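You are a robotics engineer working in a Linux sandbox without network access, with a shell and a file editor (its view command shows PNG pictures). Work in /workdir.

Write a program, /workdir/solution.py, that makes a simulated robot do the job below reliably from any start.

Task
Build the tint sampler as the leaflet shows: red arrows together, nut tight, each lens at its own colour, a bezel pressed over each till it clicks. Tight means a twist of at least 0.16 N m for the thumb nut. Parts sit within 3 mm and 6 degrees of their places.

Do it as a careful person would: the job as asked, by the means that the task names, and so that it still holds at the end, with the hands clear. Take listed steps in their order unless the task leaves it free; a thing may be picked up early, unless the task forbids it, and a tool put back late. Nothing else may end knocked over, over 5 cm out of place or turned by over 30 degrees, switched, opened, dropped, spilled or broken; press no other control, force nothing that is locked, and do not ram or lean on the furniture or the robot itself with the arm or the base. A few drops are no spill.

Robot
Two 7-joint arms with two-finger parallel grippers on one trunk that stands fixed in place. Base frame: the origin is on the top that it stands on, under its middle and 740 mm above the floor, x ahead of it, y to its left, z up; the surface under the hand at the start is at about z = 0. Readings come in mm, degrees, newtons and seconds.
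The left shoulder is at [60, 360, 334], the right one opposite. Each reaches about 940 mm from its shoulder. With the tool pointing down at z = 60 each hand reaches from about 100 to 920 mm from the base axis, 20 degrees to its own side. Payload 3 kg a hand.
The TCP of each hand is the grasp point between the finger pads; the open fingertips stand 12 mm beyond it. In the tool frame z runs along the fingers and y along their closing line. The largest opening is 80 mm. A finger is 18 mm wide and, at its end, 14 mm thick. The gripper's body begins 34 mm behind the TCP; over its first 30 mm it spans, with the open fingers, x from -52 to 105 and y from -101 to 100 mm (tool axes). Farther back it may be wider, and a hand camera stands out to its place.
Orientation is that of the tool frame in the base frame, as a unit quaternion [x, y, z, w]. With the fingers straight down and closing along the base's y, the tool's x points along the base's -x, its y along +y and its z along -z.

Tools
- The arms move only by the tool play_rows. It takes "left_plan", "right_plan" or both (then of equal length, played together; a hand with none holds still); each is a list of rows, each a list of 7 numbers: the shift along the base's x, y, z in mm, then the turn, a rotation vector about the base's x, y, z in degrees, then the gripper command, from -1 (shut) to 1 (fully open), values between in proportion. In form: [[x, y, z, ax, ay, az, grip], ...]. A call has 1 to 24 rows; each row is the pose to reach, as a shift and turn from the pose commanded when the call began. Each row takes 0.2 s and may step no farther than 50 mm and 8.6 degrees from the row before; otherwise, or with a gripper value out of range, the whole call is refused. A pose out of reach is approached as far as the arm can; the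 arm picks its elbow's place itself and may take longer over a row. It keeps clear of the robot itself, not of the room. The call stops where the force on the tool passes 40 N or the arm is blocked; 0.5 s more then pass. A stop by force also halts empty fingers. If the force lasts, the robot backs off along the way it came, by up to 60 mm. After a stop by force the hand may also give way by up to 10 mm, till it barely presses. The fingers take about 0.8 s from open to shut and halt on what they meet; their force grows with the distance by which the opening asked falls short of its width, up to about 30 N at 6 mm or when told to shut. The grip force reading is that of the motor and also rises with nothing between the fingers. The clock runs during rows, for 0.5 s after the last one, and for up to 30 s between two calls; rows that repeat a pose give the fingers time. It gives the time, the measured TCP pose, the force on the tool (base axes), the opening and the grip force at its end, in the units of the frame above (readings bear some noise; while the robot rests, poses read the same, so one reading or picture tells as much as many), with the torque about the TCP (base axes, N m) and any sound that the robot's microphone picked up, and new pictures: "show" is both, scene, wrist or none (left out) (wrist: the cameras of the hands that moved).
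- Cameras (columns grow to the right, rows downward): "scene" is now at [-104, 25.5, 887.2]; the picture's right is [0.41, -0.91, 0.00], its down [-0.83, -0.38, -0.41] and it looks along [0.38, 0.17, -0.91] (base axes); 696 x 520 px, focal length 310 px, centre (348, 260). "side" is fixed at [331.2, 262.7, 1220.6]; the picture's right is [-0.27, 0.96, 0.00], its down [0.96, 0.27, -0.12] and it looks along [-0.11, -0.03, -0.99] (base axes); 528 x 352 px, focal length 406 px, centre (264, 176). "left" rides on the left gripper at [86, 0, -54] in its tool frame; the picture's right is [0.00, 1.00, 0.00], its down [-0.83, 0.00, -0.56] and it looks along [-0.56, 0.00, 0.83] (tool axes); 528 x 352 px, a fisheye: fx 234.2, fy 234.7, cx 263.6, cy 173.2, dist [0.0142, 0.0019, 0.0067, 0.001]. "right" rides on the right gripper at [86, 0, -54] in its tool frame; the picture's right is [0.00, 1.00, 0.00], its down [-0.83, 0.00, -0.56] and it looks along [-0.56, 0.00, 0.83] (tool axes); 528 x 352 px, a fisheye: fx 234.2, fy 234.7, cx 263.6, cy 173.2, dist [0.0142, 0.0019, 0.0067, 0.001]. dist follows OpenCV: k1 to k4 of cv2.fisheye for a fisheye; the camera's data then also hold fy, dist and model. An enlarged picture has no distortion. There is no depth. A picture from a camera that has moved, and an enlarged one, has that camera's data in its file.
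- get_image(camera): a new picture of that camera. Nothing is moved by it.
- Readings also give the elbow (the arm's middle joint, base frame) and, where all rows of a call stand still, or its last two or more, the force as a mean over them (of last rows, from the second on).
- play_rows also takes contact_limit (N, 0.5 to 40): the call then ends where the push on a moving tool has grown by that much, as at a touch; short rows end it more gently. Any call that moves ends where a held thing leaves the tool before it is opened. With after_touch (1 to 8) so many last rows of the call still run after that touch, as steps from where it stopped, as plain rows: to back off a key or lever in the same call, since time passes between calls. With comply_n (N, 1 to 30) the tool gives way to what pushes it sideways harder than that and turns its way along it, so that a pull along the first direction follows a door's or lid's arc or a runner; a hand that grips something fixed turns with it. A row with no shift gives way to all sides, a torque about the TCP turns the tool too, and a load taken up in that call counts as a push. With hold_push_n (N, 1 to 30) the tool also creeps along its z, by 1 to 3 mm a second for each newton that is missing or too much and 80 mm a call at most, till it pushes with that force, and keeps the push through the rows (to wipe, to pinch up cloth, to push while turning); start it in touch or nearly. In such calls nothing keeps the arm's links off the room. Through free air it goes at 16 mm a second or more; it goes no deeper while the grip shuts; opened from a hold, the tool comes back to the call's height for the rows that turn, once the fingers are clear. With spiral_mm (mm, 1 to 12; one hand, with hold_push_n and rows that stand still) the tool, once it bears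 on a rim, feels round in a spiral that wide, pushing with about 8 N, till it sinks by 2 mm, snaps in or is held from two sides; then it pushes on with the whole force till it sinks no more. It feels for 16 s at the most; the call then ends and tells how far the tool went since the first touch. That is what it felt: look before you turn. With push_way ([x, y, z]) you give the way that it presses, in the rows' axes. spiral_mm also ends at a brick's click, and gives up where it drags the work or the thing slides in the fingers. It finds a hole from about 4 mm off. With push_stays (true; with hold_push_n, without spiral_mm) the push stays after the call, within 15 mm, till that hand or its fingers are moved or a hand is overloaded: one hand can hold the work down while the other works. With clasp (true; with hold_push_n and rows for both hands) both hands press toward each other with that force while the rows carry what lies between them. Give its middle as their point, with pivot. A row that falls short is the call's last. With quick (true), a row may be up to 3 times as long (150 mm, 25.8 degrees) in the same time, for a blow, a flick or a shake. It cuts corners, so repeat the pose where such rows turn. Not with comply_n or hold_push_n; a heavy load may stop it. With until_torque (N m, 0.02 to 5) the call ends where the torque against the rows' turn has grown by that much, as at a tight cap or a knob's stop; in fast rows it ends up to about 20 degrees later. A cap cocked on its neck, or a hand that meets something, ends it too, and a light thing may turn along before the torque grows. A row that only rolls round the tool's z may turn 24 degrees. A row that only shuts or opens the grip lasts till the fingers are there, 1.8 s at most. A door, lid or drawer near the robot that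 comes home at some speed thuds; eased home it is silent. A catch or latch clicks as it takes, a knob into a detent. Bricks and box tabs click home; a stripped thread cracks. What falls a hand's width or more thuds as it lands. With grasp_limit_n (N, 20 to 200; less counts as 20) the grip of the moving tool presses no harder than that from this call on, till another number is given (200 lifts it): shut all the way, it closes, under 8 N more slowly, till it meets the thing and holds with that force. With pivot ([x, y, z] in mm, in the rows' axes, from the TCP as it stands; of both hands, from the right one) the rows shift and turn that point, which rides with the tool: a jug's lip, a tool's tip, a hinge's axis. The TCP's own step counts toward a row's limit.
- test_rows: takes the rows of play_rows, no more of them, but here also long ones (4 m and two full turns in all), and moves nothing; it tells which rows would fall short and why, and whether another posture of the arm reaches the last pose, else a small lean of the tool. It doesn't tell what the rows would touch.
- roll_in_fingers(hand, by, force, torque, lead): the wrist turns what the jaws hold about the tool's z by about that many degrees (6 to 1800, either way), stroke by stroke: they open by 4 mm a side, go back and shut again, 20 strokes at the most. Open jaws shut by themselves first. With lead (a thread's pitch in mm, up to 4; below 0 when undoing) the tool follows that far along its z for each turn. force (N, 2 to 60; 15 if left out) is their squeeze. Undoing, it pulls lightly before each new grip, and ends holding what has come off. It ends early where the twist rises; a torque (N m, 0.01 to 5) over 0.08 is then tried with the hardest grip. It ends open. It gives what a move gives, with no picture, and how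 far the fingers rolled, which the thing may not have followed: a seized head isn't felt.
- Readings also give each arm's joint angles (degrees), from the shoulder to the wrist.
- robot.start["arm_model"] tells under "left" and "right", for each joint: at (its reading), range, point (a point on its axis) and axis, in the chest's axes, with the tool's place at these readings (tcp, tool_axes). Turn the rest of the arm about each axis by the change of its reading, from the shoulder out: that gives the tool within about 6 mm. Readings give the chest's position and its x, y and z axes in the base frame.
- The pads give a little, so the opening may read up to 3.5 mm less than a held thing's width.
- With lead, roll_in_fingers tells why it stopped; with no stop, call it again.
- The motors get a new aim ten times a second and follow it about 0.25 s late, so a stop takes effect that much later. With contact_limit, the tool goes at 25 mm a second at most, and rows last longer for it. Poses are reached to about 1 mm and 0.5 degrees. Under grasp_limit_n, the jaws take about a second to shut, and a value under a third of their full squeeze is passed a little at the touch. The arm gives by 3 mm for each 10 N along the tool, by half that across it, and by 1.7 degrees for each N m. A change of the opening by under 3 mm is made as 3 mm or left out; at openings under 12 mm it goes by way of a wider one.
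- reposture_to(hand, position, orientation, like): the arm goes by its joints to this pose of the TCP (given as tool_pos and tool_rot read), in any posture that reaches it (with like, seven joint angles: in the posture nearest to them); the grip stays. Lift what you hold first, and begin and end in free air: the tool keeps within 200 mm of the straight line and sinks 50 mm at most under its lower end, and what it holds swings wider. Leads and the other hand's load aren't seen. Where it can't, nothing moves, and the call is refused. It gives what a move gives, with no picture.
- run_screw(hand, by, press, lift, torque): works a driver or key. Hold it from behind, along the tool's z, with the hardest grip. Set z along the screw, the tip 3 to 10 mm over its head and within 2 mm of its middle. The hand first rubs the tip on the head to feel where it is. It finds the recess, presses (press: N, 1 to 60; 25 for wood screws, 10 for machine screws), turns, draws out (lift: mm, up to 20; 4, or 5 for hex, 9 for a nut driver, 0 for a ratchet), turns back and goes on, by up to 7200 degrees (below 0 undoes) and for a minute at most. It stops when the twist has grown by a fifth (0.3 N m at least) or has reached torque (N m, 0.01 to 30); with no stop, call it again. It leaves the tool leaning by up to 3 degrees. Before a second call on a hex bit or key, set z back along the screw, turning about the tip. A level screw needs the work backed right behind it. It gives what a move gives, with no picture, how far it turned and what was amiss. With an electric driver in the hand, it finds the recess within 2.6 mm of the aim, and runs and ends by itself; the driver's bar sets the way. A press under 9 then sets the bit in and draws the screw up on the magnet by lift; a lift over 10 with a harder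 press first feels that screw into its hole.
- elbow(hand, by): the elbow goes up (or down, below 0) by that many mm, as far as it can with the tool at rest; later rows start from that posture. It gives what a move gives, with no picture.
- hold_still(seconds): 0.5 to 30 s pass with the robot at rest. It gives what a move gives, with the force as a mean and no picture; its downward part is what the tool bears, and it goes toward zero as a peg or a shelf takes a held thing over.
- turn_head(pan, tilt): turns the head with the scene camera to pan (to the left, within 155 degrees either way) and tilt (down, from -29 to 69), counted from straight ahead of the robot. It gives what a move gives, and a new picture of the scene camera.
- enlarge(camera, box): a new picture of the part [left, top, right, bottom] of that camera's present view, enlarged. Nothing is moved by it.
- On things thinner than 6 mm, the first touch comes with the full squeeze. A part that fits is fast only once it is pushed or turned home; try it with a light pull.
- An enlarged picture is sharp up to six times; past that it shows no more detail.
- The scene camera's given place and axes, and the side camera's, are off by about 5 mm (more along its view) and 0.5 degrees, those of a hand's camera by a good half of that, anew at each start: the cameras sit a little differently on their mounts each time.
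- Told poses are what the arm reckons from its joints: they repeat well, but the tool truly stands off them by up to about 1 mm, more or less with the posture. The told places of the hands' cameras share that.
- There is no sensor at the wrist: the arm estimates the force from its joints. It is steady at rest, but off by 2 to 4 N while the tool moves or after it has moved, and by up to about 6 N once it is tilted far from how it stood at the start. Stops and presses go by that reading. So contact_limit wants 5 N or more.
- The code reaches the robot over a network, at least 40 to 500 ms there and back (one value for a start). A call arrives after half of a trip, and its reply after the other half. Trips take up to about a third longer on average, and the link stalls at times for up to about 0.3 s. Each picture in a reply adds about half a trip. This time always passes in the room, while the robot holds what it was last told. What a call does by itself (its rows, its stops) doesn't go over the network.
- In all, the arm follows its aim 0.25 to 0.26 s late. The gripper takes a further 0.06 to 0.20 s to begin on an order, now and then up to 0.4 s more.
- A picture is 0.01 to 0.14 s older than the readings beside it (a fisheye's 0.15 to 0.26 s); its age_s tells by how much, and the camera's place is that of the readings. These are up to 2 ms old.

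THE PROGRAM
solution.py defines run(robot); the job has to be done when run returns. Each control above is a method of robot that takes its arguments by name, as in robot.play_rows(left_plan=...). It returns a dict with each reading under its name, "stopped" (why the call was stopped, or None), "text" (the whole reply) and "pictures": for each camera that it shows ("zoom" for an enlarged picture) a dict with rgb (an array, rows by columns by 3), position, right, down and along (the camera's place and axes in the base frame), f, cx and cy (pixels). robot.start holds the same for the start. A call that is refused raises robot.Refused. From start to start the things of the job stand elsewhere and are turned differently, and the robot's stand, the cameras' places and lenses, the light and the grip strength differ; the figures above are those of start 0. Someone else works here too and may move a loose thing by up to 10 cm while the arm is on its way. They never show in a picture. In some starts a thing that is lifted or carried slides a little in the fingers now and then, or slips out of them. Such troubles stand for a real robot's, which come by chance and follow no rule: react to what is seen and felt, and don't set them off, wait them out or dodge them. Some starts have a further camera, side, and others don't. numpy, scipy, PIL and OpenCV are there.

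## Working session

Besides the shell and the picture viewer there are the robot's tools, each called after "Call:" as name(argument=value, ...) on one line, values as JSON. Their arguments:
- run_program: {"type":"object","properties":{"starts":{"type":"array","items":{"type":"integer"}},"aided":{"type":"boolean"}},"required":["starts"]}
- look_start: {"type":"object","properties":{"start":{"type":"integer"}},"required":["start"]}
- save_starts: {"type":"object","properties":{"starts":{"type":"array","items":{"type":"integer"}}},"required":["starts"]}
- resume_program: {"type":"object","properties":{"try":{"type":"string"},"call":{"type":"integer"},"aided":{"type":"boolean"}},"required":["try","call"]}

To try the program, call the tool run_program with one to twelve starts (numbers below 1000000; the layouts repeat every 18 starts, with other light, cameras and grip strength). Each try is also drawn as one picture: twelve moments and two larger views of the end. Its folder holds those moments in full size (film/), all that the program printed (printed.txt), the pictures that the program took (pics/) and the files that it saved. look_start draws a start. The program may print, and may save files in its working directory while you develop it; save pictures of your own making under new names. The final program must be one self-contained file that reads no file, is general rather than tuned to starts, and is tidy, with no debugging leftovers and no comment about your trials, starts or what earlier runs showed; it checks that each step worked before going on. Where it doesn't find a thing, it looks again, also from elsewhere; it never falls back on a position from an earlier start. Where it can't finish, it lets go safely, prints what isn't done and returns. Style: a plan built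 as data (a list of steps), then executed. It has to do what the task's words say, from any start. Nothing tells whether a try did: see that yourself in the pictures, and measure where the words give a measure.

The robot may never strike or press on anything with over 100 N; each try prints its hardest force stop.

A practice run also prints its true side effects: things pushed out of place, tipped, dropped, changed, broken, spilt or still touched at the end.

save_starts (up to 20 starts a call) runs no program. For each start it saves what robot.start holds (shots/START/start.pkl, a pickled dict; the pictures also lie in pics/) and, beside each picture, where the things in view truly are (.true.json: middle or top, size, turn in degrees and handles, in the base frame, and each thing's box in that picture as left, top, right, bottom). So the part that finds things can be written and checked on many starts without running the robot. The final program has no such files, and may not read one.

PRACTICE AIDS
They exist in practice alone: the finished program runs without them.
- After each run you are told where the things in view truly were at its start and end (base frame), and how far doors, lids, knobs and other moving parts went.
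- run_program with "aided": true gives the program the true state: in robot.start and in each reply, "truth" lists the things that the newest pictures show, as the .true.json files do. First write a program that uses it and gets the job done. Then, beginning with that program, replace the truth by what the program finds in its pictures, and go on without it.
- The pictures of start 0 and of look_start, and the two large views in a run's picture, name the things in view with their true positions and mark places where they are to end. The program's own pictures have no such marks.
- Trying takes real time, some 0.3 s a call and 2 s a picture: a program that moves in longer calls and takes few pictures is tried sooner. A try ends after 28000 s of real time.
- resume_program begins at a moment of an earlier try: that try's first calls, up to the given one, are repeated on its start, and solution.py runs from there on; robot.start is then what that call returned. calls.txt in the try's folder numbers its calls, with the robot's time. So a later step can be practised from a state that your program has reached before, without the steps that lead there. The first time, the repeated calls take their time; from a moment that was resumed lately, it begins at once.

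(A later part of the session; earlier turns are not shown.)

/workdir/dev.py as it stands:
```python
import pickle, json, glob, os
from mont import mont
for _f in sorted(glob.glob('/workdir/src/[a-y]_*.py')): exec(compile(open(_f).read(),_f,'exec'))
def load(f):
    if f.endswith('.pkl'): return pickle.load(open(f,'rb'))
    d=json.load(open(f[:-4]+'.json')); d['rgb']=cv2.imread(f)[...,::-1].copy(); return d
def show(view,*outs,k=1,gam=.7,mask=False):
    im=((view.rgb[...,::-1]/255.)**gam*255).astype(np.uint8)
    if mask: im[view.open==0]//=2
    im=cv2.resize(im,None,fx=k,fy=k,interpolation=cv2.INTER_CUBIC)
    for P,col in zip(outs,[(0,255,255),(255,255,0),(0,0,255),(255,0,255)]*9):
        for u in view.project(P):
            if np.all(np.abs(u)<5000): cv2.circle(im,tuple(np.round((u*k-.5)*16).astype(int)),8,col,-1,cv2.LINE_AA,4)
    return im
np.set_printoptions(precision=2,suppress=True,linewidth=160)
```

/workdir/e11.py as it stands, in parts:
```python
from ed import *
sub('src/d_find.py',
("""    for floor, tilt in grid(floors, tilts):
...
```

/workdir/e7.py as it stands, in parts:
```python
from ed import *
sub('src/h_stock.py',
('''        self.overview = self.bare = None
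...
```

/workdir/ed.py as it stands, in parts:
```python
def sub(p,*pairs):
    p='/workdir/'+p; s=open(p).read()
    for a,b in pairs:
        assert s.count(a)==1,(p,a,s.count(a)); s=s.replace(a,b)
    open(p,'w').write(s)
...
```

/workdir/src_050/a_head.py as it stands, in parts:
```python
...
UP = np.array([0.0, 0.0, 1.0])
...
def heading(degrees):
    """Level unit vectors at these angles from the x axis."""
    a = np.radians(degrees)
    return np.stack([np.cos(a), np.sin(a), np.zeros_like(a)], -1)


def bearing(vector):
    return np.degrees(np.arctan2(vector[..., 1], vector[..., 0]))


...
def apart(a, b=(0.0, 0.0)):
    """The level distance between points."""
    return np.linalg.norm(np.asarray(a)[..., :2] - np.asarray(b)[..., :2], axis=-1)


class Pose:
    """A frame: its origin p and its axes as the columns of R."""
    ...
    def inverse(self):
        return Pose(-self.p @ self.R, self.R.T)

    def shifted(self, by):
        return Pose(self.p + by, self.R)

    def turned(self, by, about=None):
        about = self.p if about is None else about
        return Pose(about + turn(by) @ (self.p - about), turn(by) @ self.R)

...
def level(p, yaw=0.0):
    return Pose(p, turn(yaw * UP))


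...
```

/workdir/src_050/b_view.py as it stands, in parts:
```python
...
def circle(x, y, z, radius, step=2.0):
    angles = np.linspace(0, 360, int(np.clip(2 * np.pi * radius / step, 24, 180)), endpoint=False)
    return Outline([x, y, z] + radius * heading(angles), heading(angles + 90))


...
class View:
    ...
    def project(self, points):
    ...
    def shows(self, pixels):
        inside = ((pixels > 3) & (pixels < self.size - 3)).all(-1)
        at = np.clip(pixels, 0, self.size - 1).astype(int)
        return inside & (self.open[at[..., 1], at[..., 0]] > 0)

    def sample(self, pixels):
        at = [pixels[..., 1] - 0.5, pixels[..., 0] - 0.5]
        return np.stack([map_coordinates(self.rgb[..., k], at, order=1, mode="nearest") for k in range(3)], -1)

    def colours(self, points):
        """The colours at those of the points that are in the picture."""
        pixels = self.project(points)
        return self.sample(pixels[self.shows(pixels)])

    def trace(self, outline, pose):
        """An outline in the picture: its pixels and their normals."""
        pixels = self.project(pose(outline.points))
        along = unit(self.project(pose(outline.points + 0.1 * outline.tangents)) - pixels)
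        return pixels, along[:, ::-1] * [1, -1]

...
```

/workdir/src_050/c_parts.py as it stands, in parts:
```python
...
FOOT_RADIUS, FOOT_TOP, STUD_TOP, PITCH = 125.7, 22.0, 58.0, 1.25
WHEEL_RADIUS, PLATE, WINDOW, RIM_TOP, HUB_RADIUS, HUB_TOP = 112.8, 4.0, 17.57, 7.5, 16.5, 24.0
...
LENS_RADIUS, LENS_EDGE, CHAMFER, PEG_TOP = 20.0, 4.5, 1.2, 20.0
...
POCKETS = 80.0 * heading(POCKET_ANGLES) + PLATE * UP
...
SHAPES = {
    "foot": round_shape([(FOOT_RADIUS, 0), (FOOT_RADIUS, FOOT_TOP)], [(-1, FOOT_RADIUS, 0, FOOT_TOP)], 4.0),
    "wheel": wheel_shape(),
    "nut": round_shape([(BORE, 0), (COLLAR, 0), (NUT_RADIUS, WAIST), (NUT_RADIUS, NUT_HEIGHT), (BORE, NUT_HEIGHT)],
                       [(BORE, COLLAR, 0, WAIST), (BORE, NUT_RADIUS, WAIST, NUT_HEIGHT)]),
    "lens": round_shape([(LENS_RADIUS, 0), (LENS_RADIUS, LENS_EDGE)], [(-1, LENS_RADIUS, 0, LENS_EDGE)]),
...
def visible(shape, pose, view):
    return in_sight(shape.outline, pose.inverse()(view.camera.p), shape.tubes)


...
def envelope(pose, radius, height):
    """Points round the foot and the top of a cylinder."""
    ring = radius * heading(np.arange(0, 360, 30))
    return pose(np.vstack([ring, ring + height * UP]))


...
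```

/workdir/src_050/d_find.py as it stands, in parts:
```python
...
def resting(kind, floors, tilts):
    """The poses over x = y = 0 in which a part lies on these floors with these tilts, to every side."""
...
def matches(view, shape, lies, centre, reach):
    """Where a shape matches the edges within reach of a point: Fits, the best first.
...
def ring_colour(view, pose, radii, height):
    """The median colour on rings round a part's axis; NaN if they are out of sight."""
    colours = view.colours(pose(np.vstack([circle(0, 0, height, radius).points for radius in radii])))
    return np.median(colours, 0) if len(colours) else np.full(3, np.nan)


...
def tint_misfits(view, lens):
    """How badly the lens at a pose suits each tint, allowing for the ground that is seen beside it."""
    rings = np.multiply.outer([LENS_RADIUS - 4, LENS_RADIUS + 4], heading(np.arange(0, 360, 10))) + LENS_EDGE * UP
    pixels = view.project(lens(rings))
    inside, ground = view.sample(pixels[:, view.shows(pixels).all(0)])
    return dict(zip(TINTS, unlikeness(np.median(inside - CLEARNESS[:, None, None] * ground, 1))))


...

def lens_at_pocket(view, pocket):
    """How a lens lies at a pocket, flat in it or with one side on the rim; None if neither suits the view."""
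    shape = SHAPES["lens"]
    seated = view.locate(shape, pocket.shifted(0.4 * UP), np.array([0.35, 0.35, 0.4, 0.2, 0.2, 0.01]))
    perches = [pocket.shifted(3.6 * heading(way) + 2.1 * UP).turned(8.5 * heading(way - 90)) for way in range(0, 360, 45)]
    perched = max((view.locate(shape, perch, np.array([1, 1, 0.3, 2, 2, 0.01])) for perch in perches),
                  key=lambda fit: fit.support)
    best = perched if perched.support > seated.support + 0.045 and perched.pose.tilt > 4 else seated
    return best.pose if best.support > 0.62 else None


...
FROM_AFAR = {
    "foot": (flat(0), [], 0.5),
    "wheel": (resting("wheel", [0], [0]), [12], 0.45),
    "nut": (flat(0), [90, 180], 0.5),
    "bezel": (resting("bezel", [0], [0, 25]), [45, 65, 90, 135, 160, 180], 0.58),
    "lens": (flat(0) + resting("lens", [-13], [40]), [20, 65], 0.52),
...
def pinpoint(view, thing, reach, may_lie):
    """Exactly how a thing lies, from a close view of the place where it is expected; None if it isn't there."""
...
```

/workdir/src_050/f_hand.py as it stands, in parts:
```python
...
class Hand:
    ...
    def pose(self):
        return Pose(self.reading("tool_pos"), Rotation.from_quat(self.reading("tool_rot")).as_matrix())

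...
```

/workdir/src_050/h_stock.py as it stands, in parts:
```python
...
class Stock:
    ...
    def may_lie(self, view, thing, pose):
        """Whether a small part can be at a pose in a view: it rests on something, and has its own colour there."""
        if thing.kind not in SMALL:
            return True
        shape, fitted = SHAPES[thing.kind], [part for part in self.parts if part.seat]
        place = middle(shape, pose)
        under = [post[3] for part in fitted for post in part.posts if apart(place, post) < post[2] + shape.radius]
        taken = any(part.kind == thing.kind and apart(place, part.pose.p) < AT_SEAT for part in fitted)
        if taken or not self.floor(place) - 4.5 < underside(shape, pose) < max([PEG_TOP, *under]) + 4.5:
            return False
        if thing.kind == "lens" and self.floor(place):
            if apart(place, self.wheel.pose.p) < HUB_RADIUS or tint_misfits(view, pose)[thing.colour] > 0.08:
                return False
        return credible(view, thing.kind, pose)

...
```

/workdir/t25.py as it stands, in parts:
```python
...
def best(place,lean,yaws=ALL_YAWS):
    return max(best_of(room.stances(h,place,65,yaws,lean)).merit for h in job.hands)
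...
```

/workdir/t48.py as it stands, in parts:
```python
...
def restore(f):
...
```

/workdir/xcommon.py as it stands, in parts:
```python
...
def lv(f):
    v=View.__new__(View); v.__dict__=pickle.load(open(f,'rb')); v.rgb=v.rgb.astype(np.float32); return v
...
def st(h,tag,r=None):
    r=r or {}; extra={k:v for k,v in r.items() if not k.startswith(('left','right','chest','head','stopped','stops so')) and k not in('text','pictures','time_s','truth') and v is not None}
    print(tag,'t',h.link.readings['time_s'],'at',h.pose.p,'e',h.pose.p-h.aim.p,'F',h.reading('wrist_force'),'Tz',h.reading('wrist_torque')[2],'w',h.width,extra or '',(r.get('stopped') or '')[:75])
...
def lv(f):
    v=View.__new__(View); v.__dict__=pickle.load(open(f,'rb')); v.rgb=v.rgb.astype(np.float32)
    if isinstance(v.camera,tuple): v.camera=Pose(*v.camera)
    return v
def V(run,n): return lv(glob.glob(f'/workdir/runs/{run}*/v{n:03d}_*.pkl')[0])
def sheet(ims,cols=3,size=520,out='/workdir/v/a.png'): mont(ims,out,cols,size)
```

View /workdir/v/a.png

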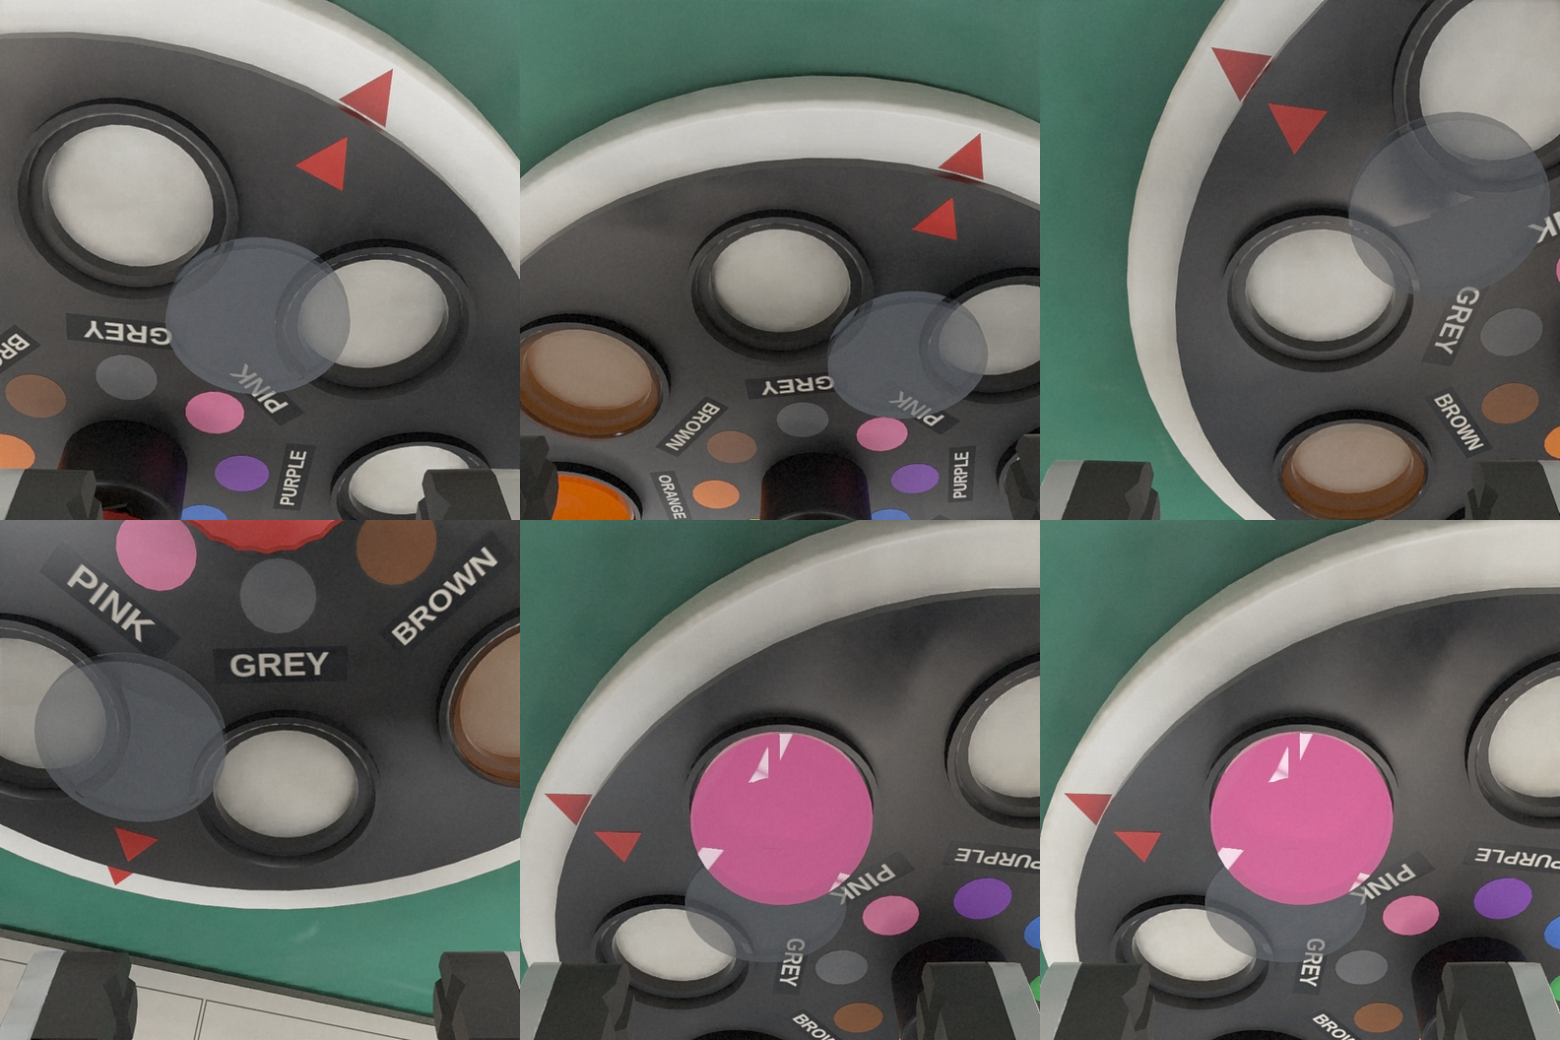

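```bash
cd /workdir; cat > t63.py <<'E'
from xcommon import *
import re
ORDER='grey brown orange yellow green blue purple pink'.split()
def pockets(pattern):
  for tr in sorted(glob.glob(pattern)):
    colour=wheel=None; done=[]
    for l in open(tr):
        m=re.search(r'STEP seat the (\w+) lens',l)
        if m: colour=m[1]
        m=re.search(r'wheel \[([^\]]*)\] yaw (\S+)',l)
        if m and 'sight' not in l: wheel=level(np.array(m[1].split(),float),float(m[2]))
        m=re.search(r'FIT (\w+) lens',l)
        if m: done.append(m[1])
        m=re.search(r' pocket (.*) (v\d+_pocket)',l)
        if m and colour: yield tr,colour,wheel,m[1],os.path.dirname(tr)+'/'+m[2]+'.pkl',list(done)
if __name__=='__main__':
  res={c:[] for c in ORDER}; emp=[]
  for tr,colour,wheel,txt,f,done in pockets('runs/0[45]*/trace.txt'):
    if not os.path.exists(f): continue
    v=lv(f); foot=wheel.shifted(-22*UP)
    white=ring_colour(v,foot,[117,120,123],FOOT_TOP).min()
    for k,c in enumerate(ORDER):
        if c!=colour and c in done: continue
        P=Pose(wheel(POCKETS[k]))
        if not v.shows(v.project(envelope(P,15,0))).all(): continue
        col=ring_colour(v,P,[4,8],0).min()
        (res[c] if c==colour else emp).append((col/white,white,col,f[5:],txt[:30],c))
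  for c in ORDER:
    r=sorted(res[c]); print(c,len(r),np.percentile([x[0] for x in r],[0,50,90,97,100]))
    if c in('grey','brown'):
        for x in r[-7:]: print('   %.2f %.0f %.0f'%x[:3],*x[3:])
  emp=[e for e in emp if e[0]==e[0]]; emp.sort(); print('empty',len(emp),np.percentile([x[0] for x in emp],[0,1,5,50,100]))
  for x in emp[:25]: print('   %.2f %.0f %.0f'%x[:3],*x[3:])
E
python t63.py
```

```text
grey 60 [0.56 0.7  0.85 0.87 1.03]
   0.85 181 153 051_start1113/v050_pocket.pkl [ 1.78 -3.55  2.01] yaw 0.3 ti grey
   0.86 147 126 046_start1106/v033_pocket.pkl [ 0.22 -0.2   0.64] yaw -0.0 t grey
   0.87 159 138 051_start1113/v060_pocket.pkl [4.01 0.89 2.09] yaw 0.0 tilt  grey
   0.87 165 144 051_start1113/v057_pocket.pkl [ 1.81 -3.68  2.02] yaw 0.3 ti grey
   0.87 183 160 051_start1113/v040_pocket.pkl [ 1.72 -3.69  2.04] yaw 0.3 ti grey
   0.87 159 139 051_start1113/v048_pocket.pkl [ 1.95 -3.61  2.28] yaw -0.2 t grey
   1.03 146 150 051_start1105/v053_pocket.pkl None 0.51 0.59 grey
brown 38 [0.4  0.52 0.63 0.73 0.74]
   0.60 144 86 051_start1120/v038_pocket.pkl [0.1  0.01 0.56] yaw 0.0 tilt  brown
   0.62 138 86 041_start87/v024_pocket.pkl [-0.14 -0.15  0.46] yaw -0.0 t brown
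   0.63 189 120 051_start1113/v026_pocket.pkl [ 1.68 -2.04  1.77] yaw 0.3 ti brown
   0.64 168 107 046_start1106/v030_pocket.pkl [-0.17 -0.11  0.49] yaw -0.0 t brown
   0.72 172 123 051_start1113/v028_pocket.pkl [-0.06  0.08  0.61] yaw -0.0 t brown
   0.73 141 103 041_start99/v030_pocket.pkl [0.08 0.08 0.57] yaw -0.0 tilt brown
   0.74 177 131 051_start1113/v027_pocket.pkl [ 1.86 -2.37  1.79] yaw 0.1 ti brown
orange 41 [0.   0.   0.01 0.01 0.01]
yellow 36 [0.   0.   0.01 0.01 0.01]
green 25 [0.09 0.12 0.16 0.17 0.17]
blue 30 [0.05 0.07 0.09 0.1  0.1 ]
purple 26 [0.09 0.14 0.15 0.16 0.16]
pink 60 [0.36 0.42 0.49 0.53 0.58]
empty 31 [0.61 0.61 0.63 0.87 1.38]
   0.61 199 121 051_start1113/v020_pocket.pkl [0.07 0.16 0.47] yaw 0.0 tilt  orange
   0.61 153 94 046_start1098/v022_pocket.pkl [0.14 0.44 0.66] yaw -0.0 tilt orange
   0.64 175 112 051_start1105/v099_pocket.pkl None 0.38 0.57 purple
   0.69 136 94 042_start1013/v022_pocket.pkl [2.69 4.18 2.34] yaw -1.0 tilt orange
   0.70 129 91 042_start1013/v024_pocket.pkl [1.83 3.55 1.99] yaw -0.1 tilt orange
   0.76 137 104 042_start1013/v023_pocket.pkl [1.7  3.6  2.12] yaw -0.7 tilt orange
   0.77 132 102 042_start1013/v027_pocket.pkl [ 0.41 -0.32  0.37] yaw -0.0 t orange
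   0.78 162 126 051_start1121/v032_pocket.pkl [-1.39  4.15  2.04] yaw 0.7 ti brown
   0.78 165 128 051_start1120/v030_pocket.pkl [-2.09  2.04  1.88] yaw -0.2 t brown
   0.80 152 121 051_start1121/v031_pocket.pkl [-1.5   4.12  2.23] yaw 0.1 ti brown
   0.82 171 140 051_start1105/v111_pocket.pkl None 0.37 0.55 purple
   0.83 183 151 051_start1113/v042_pocket.pkl [ 1.54 -3.91  2.3 ] yaw 0.0 ti pink
   0.84 161 135 051_start1105/v068_pocket.pkl None 0.29 0.49 purple
   0.86 151 129 051_start1105/v074_pocket.pkl None 0.37 0.46 purple
   0.86 151 131 051_start1105/v109_pocket.pkl None 0.44 0.55 purple
   0.87 192 167 051_start1113/v035_pocket.pkl [ 1.74 -3.84  2.34] yaw 0.7 ti pink
   0.87 164 142 051_start1105/v076_pocket.pkl None 0.36 0.5 purple
   0.88 158 139 051_start1105/v101_pocket.pkl None 0.4 0.54 purple
   0.89 153 136 051_start1105/v070_pocket.pkl None 0.39 0.51 purple
   0.89 136 120 046_start1098/v029_pocket.pkl [ 0.09 -0.03  0.32] yaw 0.0 ti grey
   0.92 147 135 051_start1105/v119_pocket.pkl [0.42 1.05 1.72] yaw 0.4 tilt  purple
   0.93 149 138 051_start1105/v124_pocket.pkl [ 0.22 -0.48  0.6 ] yaw -0.0 t purple
   0.94 139 130 046_start1107/v033_pocket.pkl [ 0.27 -0.2   0.52] yaw 0.0 ti grey
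   0.96 139 134 042_start1015/v041_pocket.pkl [-1.93 -3.96  2.37] yaw -0.7 t green
   0.98 139 135 042_start1015/v044_pocket.pkl [0.06 0.11 0.47] yaw 0.0 tilt  green
```

```bash
cd /workdir; cat > t64.py <<'E'
from t63 import *
def even(v,P):
    rim=v.colours(P(circle(0,0,LENS_EDGE,LENS_RADIUS-1.5).points)).sum(1)
    face=v.colours(P(np.vstack([circle(0,0,LENS_EDGE,r).points for r in (4,8,12)]))).sum(1)
    return np.percentile(rim,25)/np.median(face)
res={c:[] for c in ORDER}; emp=[]
for tr,colour,wheel,txt,f,done in pockets('runs/0[45]*/trace.txt'):
    if not os.path.exists(f): continue
    v=lv(f)
    for k,c in enumerate(ORDER):
        if c!=colour and c in done: continue
        P=wheel@Pose(POCKETS[k]+[0,0,.4])
        if c==colour:
            m=re.match(r'\[([^\]]*)\]',txt)
            if not m: continue
            o=np.array(m[1].split(),float); P=wheel@Pose(POCKETS[k]+o)
            if o[2]>1.2: P=P.turned(8.5*heading(bearing(wheel.R@o)-90))
        if not v.shows(v.project(envelope(P,15,0))).mean()>.7: continue
        (res[c] if c==colour else emp).append((even(v,P),f[5:],txt[:30],c))
for c in ORDER:
    r=sorted(res[c]); print(c,len(r),np.percentile([x[0] for x in r],[0,3,10,50,100]))
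    if c in('grey','brown'):
        for x in r[:5]: print('   %.2f'%x[0],*x[1:])
emp=[e for e in emp if e[0]==e[0]]; emp.sort(); print('empty',len(emp),np.percentile([x[0] for x in emp],[0,50,95,99,100]))
for x in emp[-15:]: print('   %.2f'%x[0],*x[1:])
E
python t64.py
```

```text
grey 59 [0.13 0.23 0.31 0.37 0.63]
   0.13 051_start1105/v052_pocket.pkl [3.45 1.36 2.02] yaw 0.0 tilt  grey
   0.14 051_start1105/v055_pocket.pkl [0.09 0.05 0.43] yaw -0.0 tilt grey
   0.26 046_start1107/v036_pocket.pkl [-0.14  0.17  0.26] yaw 0.0 ti grey
   0.28 042_start1013/v039_pocket.pkl [ 0.1  -0.13  0.42] yaw 0.0 ti grey
   0.29 046_start1100/v030_pocket.pkl [-0.1  -0.11  0.39] yaw 0.0 ti grey
brown 38 [0.26 0.26 0.27 0.3  0.5 ]
   0.26 041_start83/v027_pocket.pkl [0.03 0.3  0.39] yaw -0.0 tilt brown
   0.26 046_start1098/v029_pocket.pkl [ 0.09 -0.03  0.32] yaw 0.0 ti brown
   0.26 046_start1107/v033_pocket.pkl [ 0.27 -0.2   0.52] yaw 0.0 ti brown
   0.26 042_start1015/v027_pocket.pkl [-0.12  0.02  0.49] yaw 0.0 ti brown
   0.27 046_start1110/v026_pocket.pkl [ 0.06 -0.02  0.4 ] yaw -0.0 t brown
orange 41 [0.86 0.86 0.88 0.89 0.93]
yellow 36 [0.84 0.86 0.86 0.88 0.91]
green 25 [0.83 0.84 0.9  0.96 1.03]
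blue 30 [0.87 0.88 0.89 0.9  0.94]
purple 26 [0.9  0.9  0.91 0.92 0.94]
pink 29 [0.84 0.86 0.87 0.89 0.92]
empty 67 [0.09 0.13 0.2  0.22 0.22]
   0.15 051_start1105/v111_pocket.pkl None 0.37 0.55 purple
   0.15 051_start1105/v101_pocket.pkl None 0.4 0.54 purple
   0.15 051_start1105/v124_pocket.pkl [ 0.22 -0.48  0.6 ] yaw -0.0 t purple
   0.15 051_start1113/v026_pocket.pkl [ 1.68 -2.04  1.77] yaw 0.3 ti grey
   0.16 051_start1113/v035_pocket.pkl [ 1.74 -3.84  2.34] yaw 0.7 ti pink
   0.16 051_start1113/v020_pocket.pkl [0.07 0.16 0.47] yaw 0.0 tilt  orange
   0.17 042_start1015/v040_pocket.pkl [-1.99 -4.09  2.26] yaw -0.2 t green
   0.17 051_start1113/v031_pocket.pkl [ 2.06 -3.98  2.18] yaw 0.1 ti pink
   0.17 051_start1113/v042_pocket.pkl [ 1.54 -3.91  2.3 ] yaw 0.0 ti pink
   0.19 051_start1105/v036_pocket.pkl [ 0.18 -0.28  0.55] yaw -0.0 t orange
   0.19 051_start1119/v071_pocket.pkl [-0.36  0.05  0.51] yaw -0.0 t green
   0.20 051_start1113/v033_pocket.pkl [4.23 0.04 2.21] yaw 0.0 tilt  pink
   0.21 051_start1113/v050_pocket.pkl [ 1.78 -3.55  2.01] yaw 0.3 ti pink
   0.22 051_start1113/v037_pocket.pkl [ 1.77 -3.45  1.98] yaw 0.3 ti pink
   0.22 051_start1113/v051_pocket.pkl [ 1.75 -3.52  2.01] yaw 0.3 ti pink
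```

```bash
cd /workdir; cat > t65.py <<'E'
from t63 import *
import matplotlib; matplotlib.use('Agg'); import matplotlib.pyplot as plt
def feats(v,P,wheel):
    rim=v.colours(P(circle(0,0,LENS_EDGE,LENS_RADIUS-1.5).points)); 
    face=np.median(v.colours(P(np.vstack([circle(0,0,LENS_EDGE,r).points for r in (4,8,12)]))),0)
    dark=rim[np.argsort(rim.sum(1))[:len(rim)//3]].mean(0)
    white=ring_colour(v,wheel,[117,120,123],0)
    plate=ring_colour(v,level([*P.p[:2],wheel.p[2]]),[26,27],PLATE)
    return dark.sum()/face.sum(), face.sum()/white.sum(), dark.sum()/plate.sum(), (face[2]/face[0])/(white[2]/white[0]), face.sum()/plate.sum()
res={c:[] for c in ORDER}; emp=[]
for tr,colour,wheel,txt,f,done in pockets('runs/0[45]*/trace.txt'):
    if not os.path.exists(f): continue
    v=lv(f)
    for k,c in enumerate(ORDER):
        if c!=colour and c in done and c!='grey': continue
        if c=='grey' and '051_start1105' in f and c!=colour: continue
        P=wheel@Pose(POCKETS[k]+[0,0,.4])
        if c==colour:
            m=re.match(r'\[([^\]]*)\]',txt)
            if not m: continue
            o=np.array(m[1].split(),float); P=wheel@Pose(POCKETS[k]+o)
            if o[2]>1.2: P=P.turned(8.5*heading(bearing(wheel.R@o)-90))
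        if not v.shows(v.project(envelope(P,15,0))).mean()>.7: continue
        ((res[c] if c==colour or c in done else emp) if not('1105' in f and c=='grey') else emp).append(feats(v,P,wheel))
G,B,E=(np.array(x) for x in (res['grey'],res['brown'],emp))
fig,ax=plt.subplots(1,4,figsize=(18,5))
for k in range(4):
    for A,c in((G,'k'),(B,'y'),(E,'r')): ax[k].plot(A[:,0],A[:,k+1],c+'.')
    ax[k].set_title(['face/white','dark/plate','blue','face/plate'][k])
plt.tight_layout(); plt.savefig('v/a.png',dpi=80)
E
python t65.py
```

```text
Traceback (most recent call last):
  File "/workdir/t65.py", line 2, in <module>
    import matplotlib; matplotlib.use('Agg'); import matplotlib.pyplot as plt
    ^^^^^^^^^^^^^^^^^
ModuleNotFoundError: No module named 'matplotlib'
```

View /workdir/v/a.png

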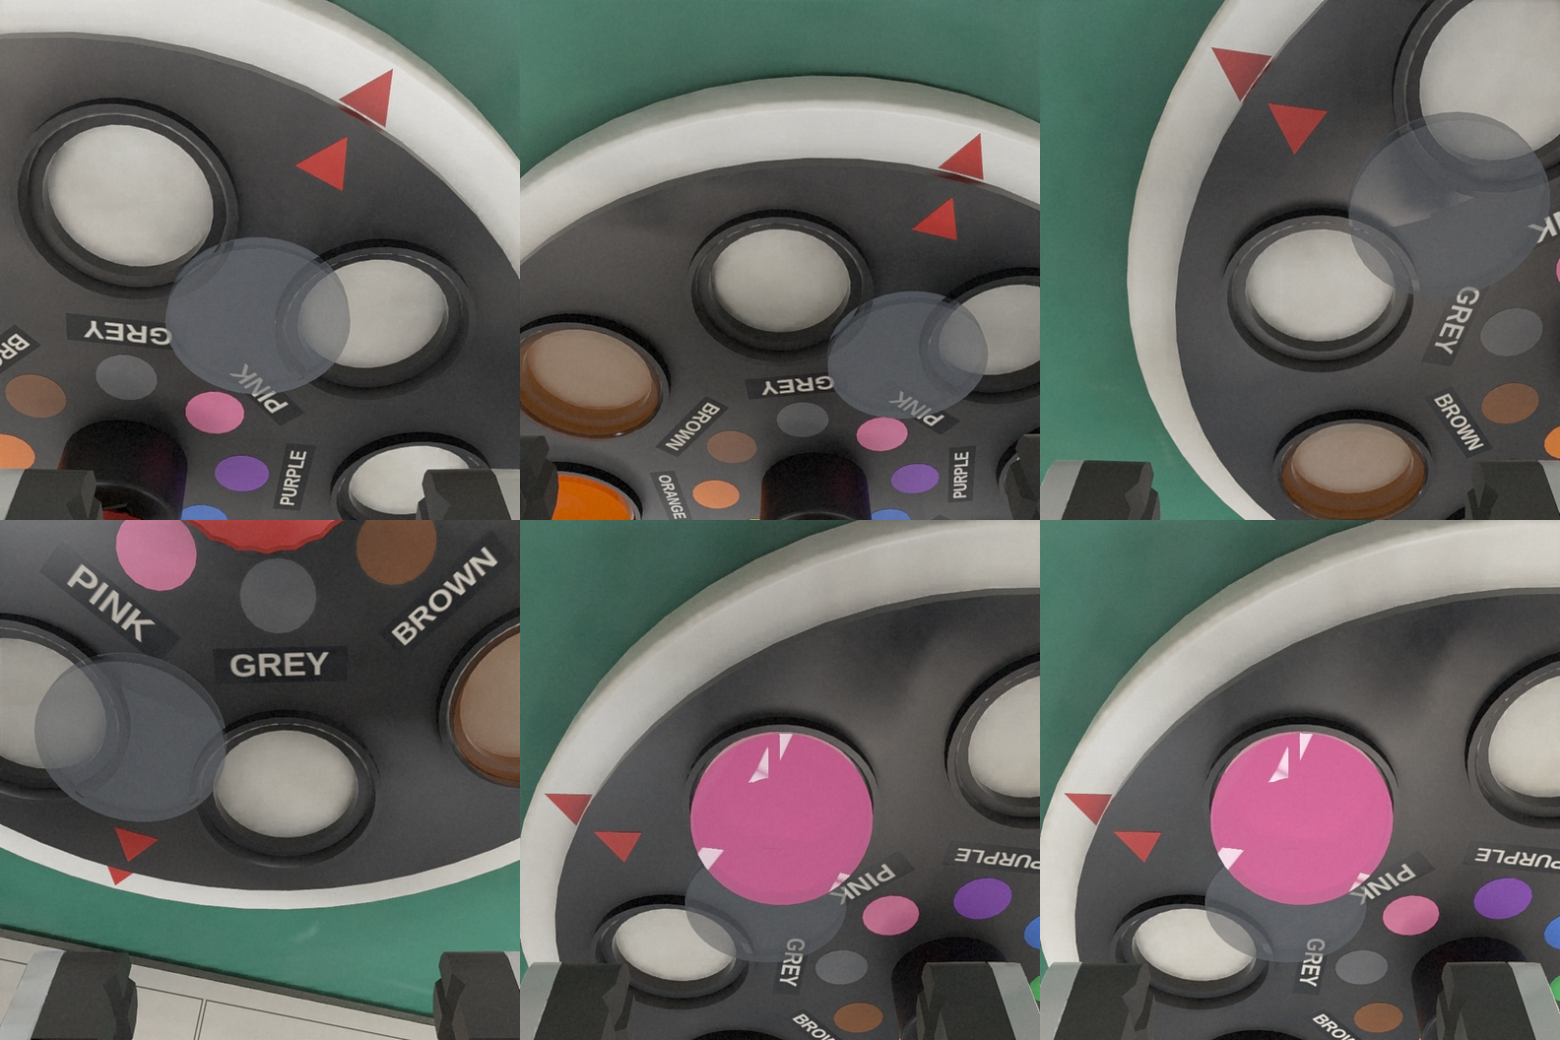

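```bash
cd /workdir; python - <<'E'
s=open('t65.py').read()
s=s.replace("import matplotlib; matplotlib.use('Agg'); import matplotlib.pyplot as plt\n","")
s=s[:s.index("fig,ax=")]+'''for k,n in enumerate(['dark/face','face/white','dark/plate','blue','face/plate']):
    print(n)
    for A,c in((G,'grey'),(B,'brown'),(E,'empty')): print('  ',c,len(A),np.nanpercentile(A[:,k],[0,2,10,50,90,98,100]))
'''
open('t65.py','w').write(s)
E
python t65.py
```

```text
dark/face
   grey 77 [0.21 0.21 0.27 0.36 0.48 0.54 0.61]
   brown 38 [0.22 0.23 0.25 0.28 0.37 0.43 0.44]
   empty 69 [0.07 0.08 0.1  0.11 0.14 0.17 0.17]
face/white
   grey 77 [0.51 0.53 0.56 0.64 0.79 0.84 0.84]
   brown 38 [0.48 0.48 0.49 0.56 0.67 0.75 0.75]
   empty 69 [0.51 0.54 0.6  0.76 1.11 1.31 1.43]
dark/plate
   grey 77 [0.6  0.65 0.74 1.01 1.27 1.48 1.64]
   brown 38 [0.46 0.46 0.53 0.62 0.81 1.01 1.06]
   empty 69 [0.25 0.27 0.3  0.42 0.54 0.62 0.65]
blue
   grey 77 [1.01 1.01 1.04 1.06 1.09 1.1  1.11]
   brown 38 [0.67 0.67 0.69 0.75 0.8  0.9  1.09]
   empty 69 [0.86 0.88 0.89 0.95 1.02 1.07 1.11]
face/plate
   grey 77 [1.92 2.05 2.22 2.64 3.53 4.03 4.25]
   brown 38 [1.75 1.76 1.84 2.18 2.51 2.91 2.93]
   empty 69 [2.41 2.6  2.89 3.69 4.3  5.15 6.67]
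```

```bash
cd /workdir; python - <<'E'
s=open('t65.py').read()
a=s.index("def feats"); b=s.index("res={c")
s=s[:a]+'''def feats(v,P,wheel):
    face=ring_colour(v,P,[2,5,8],LENS_EDGE).sum()
    away=bearing(-P.inverse()(v.camera.p)); out=[]
    for r in (14,15,16,17,18):
        out.append(np.median(v.colours(P(r*heading(away+np.arange(-25,26,2))+LENS_EDGE*UP)).sum(1))/face)
    arcs=np.multiply.outer(np.arange(12,18.1,.5),heading(away+np.arange(-25,26,2)))+LENS_EDGE*UP
    out.append(np.median(v.sample(v.project(P(arcs))).sum(-1),1).min()/face)
    return out
'''+s[b:].replace("['dark/face','face/white','dark/plate','blue','face/plate']","[14,15,16,17,18,'min']")
open('t66.py','w').write(s)
E
python t66.py 2>&1 | grep -v Warn
```

```text
  return _methods._mean(a, axis=axis, dtype=dtype,
  ret = ret.dtype.type(ret / rcount)
14
   grey 77 [0.41 0.42 0.45 0.51 0.54 0.57 0.61]
   brown 38 [0.34 0.37 0.39 0.45 0.51 0.52 0.52]
   empty 69 [0.05 0.05 0.06 0.11 0.17 0.22 0.23]
15
   grey 77 [0.41 0.42 0.45 0.49 0.52 0.59 0.63]
   brown 38 [0.35 0.35 0.36 0.4  0.45 0.47 0.51]
   empty 69 [0.04 0.04 0.04 0.08 0.1  0.13 0.21]
16
   grey 77 [0.41 0.42 0.43 0.48 0.53 0.59 0.63]
   brown 38 [0.29 0.29 0.31 0.34 0.4  0.46 0.47]
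   empty 69 [0.04 0.05 0.06 0.1  0.12 0.17 0.22]
17
   grey 77 [0.31 0.37 0.43 0.47 0.55 0.59 0.61]
   brown 38 [0.29 0.3  0.33 0.35 0.44 0.47 0.49]
   empty 69 [0.07 0.07 0.09 0.12 0.14 0.26 0.28]
18
   grey 77 [0.15 0.22 0.29 0.39 0.54 0.58 0.6 ]
   brown 38 [0.21 0.22 0.23 0.27 0.38 0.47 0.48]
   empty 69 [0.08 0.09 0.1  0.13 0.2  0.27 0.34]
min
   grey 77 [0.15 0.22 0.29 0.38 0.51 0.53 0.54]
   brown 38 [0.21 0.22 0.23 0.27 0.34 0.39 0.4 ]
   empty 69 [0.03 0.04 0.05 0.09 0.21 0.22 0.23]
```

```bash
cd /workdir; cat > e13.py <<'E'
from ed import *
sub('src/d_find.py',
('''def lens_at_pocket(view, pocket):''','''def empty_pocket(view, lens):
    """Whether what looks like a lens is a bare pocket. Even a clear lens lightens the dark wall behind the window."""
    arc = 15.0 * heading(bearing(-lens.inverse()(view.camera.p)) + np.arange(-25, 26, 2))
    wall = view.colours(lens(arc + LENS_EDGE * UP)).sum(1)
    return len(wall) > 0 and np.median(wall) < 0.26 * ring_colour(view, lens, [2, 5, 8], LENS_EDGE).sum()


def lens_at_pocket(view, pocket):'''),
('''    return best.pose if best.support > 0.62 else None''','''    return best.pose if best.support > 0.62 and not empty_pocket(view, best.pose) else None'''))
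sub('src/h_stock.py',
('''            if apart(place, self.wheel.pose.p) < HUB_RADIUS or tint_misfits(view, pose)[thing.colour] > 0.08:
                return False''','''            if apart(place, self.wheel.pose.p) < HUB_RADIUS or empty_pocket(view, pose) \\
                    or tint_misfits(view, pose)[thing.colour] > 0.08:
                return False'''))
E
python e13.py; cat t3.py | head -30; cat > t67.py <<'E'
from t48 import *
from xcommon import lv,V,sheet
job=restore('runs/051_start1105/s532.pkl'); st=job.stock; lens=st.lenses['grey']
ims=[]
for n in (51,52,53,55):
    v=V('051_start1105',n); lens.pose=level([458.8,165.7,26])
    t=time.time(); P=pinpoint(v,lens,35,st.may_lie); print(n,P and (P.p,P.tilt),time.time()-t, lens_at_pocket(v,st.wheel.pose@Pose(POCKETS[0])))
    ims.append(show(v,*([P(visible(SHAPES['lens'],P,v).points)] if P else [])))
v=V('051_start1105',50); ims.append(show(v))
foot=st.foot.pose
for f in matches(v,SHAPES['lens'],[l.shifted(29.5*UP) for l in FROM_AFAR['lens'][0]]+resting('lens',[29.5],[20,65]),foot(29.5*UP),165)[:400]:
    if apart(f.pose.p,[440,175])<25: print(f.pose.p,f.pose.tilt,f.support)
sheet(ims,3,520)
E
python t67.py | head -30
```

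```text
from dev import *
from lay import layout
import time
class FR:
    Refused=KeyError
    def __init__(s,i): s.start=pickle.load(open(f'/workdir/shots/{i}/start.pkl','rb'))
def setup(i):
    link=Link(FR(i)); link.readings=dict(link.readings); H=[Hand(link,s) for s in('left','right')]; room=Room(H)
    for h in H:
        def tp(q,h=h): link.readings[h.side+'_joint angles']=q; h.n=getattr(h,'n',0)+1
        h.take_posture=tp
    return link,H,room
if __name__=='__main__':
  for i in range(18):
    link,H,room=setup(i); t=time.time()
    for h in H: room.park(h)
    o=[h.n for h in H]
    for h,sg in zip(H,(1,-1)): room.travel(h,h.chain.solve([430,640*sg,400],-150*sg)[0])
    print(i,o,[h.n for h in H],round(time.time()-t,2),H[0].posture,H[1].posture)
51 (array([457.58, 165.71,  30.97]), 0.0024630828128508458) 0.41796422004699707 None
52 (array([457.51, 165.9 ,  30.65]), 0.013736940800435143) 0.37279820442199707 None
53 (array([460.38, 166.13,  30.57]), 0.003068291559216294) 0.3894617557525635 None
55 (array([461.08, 164.62,  30.85]), 0.007035688839544193) 0.38024163246154785 None
```

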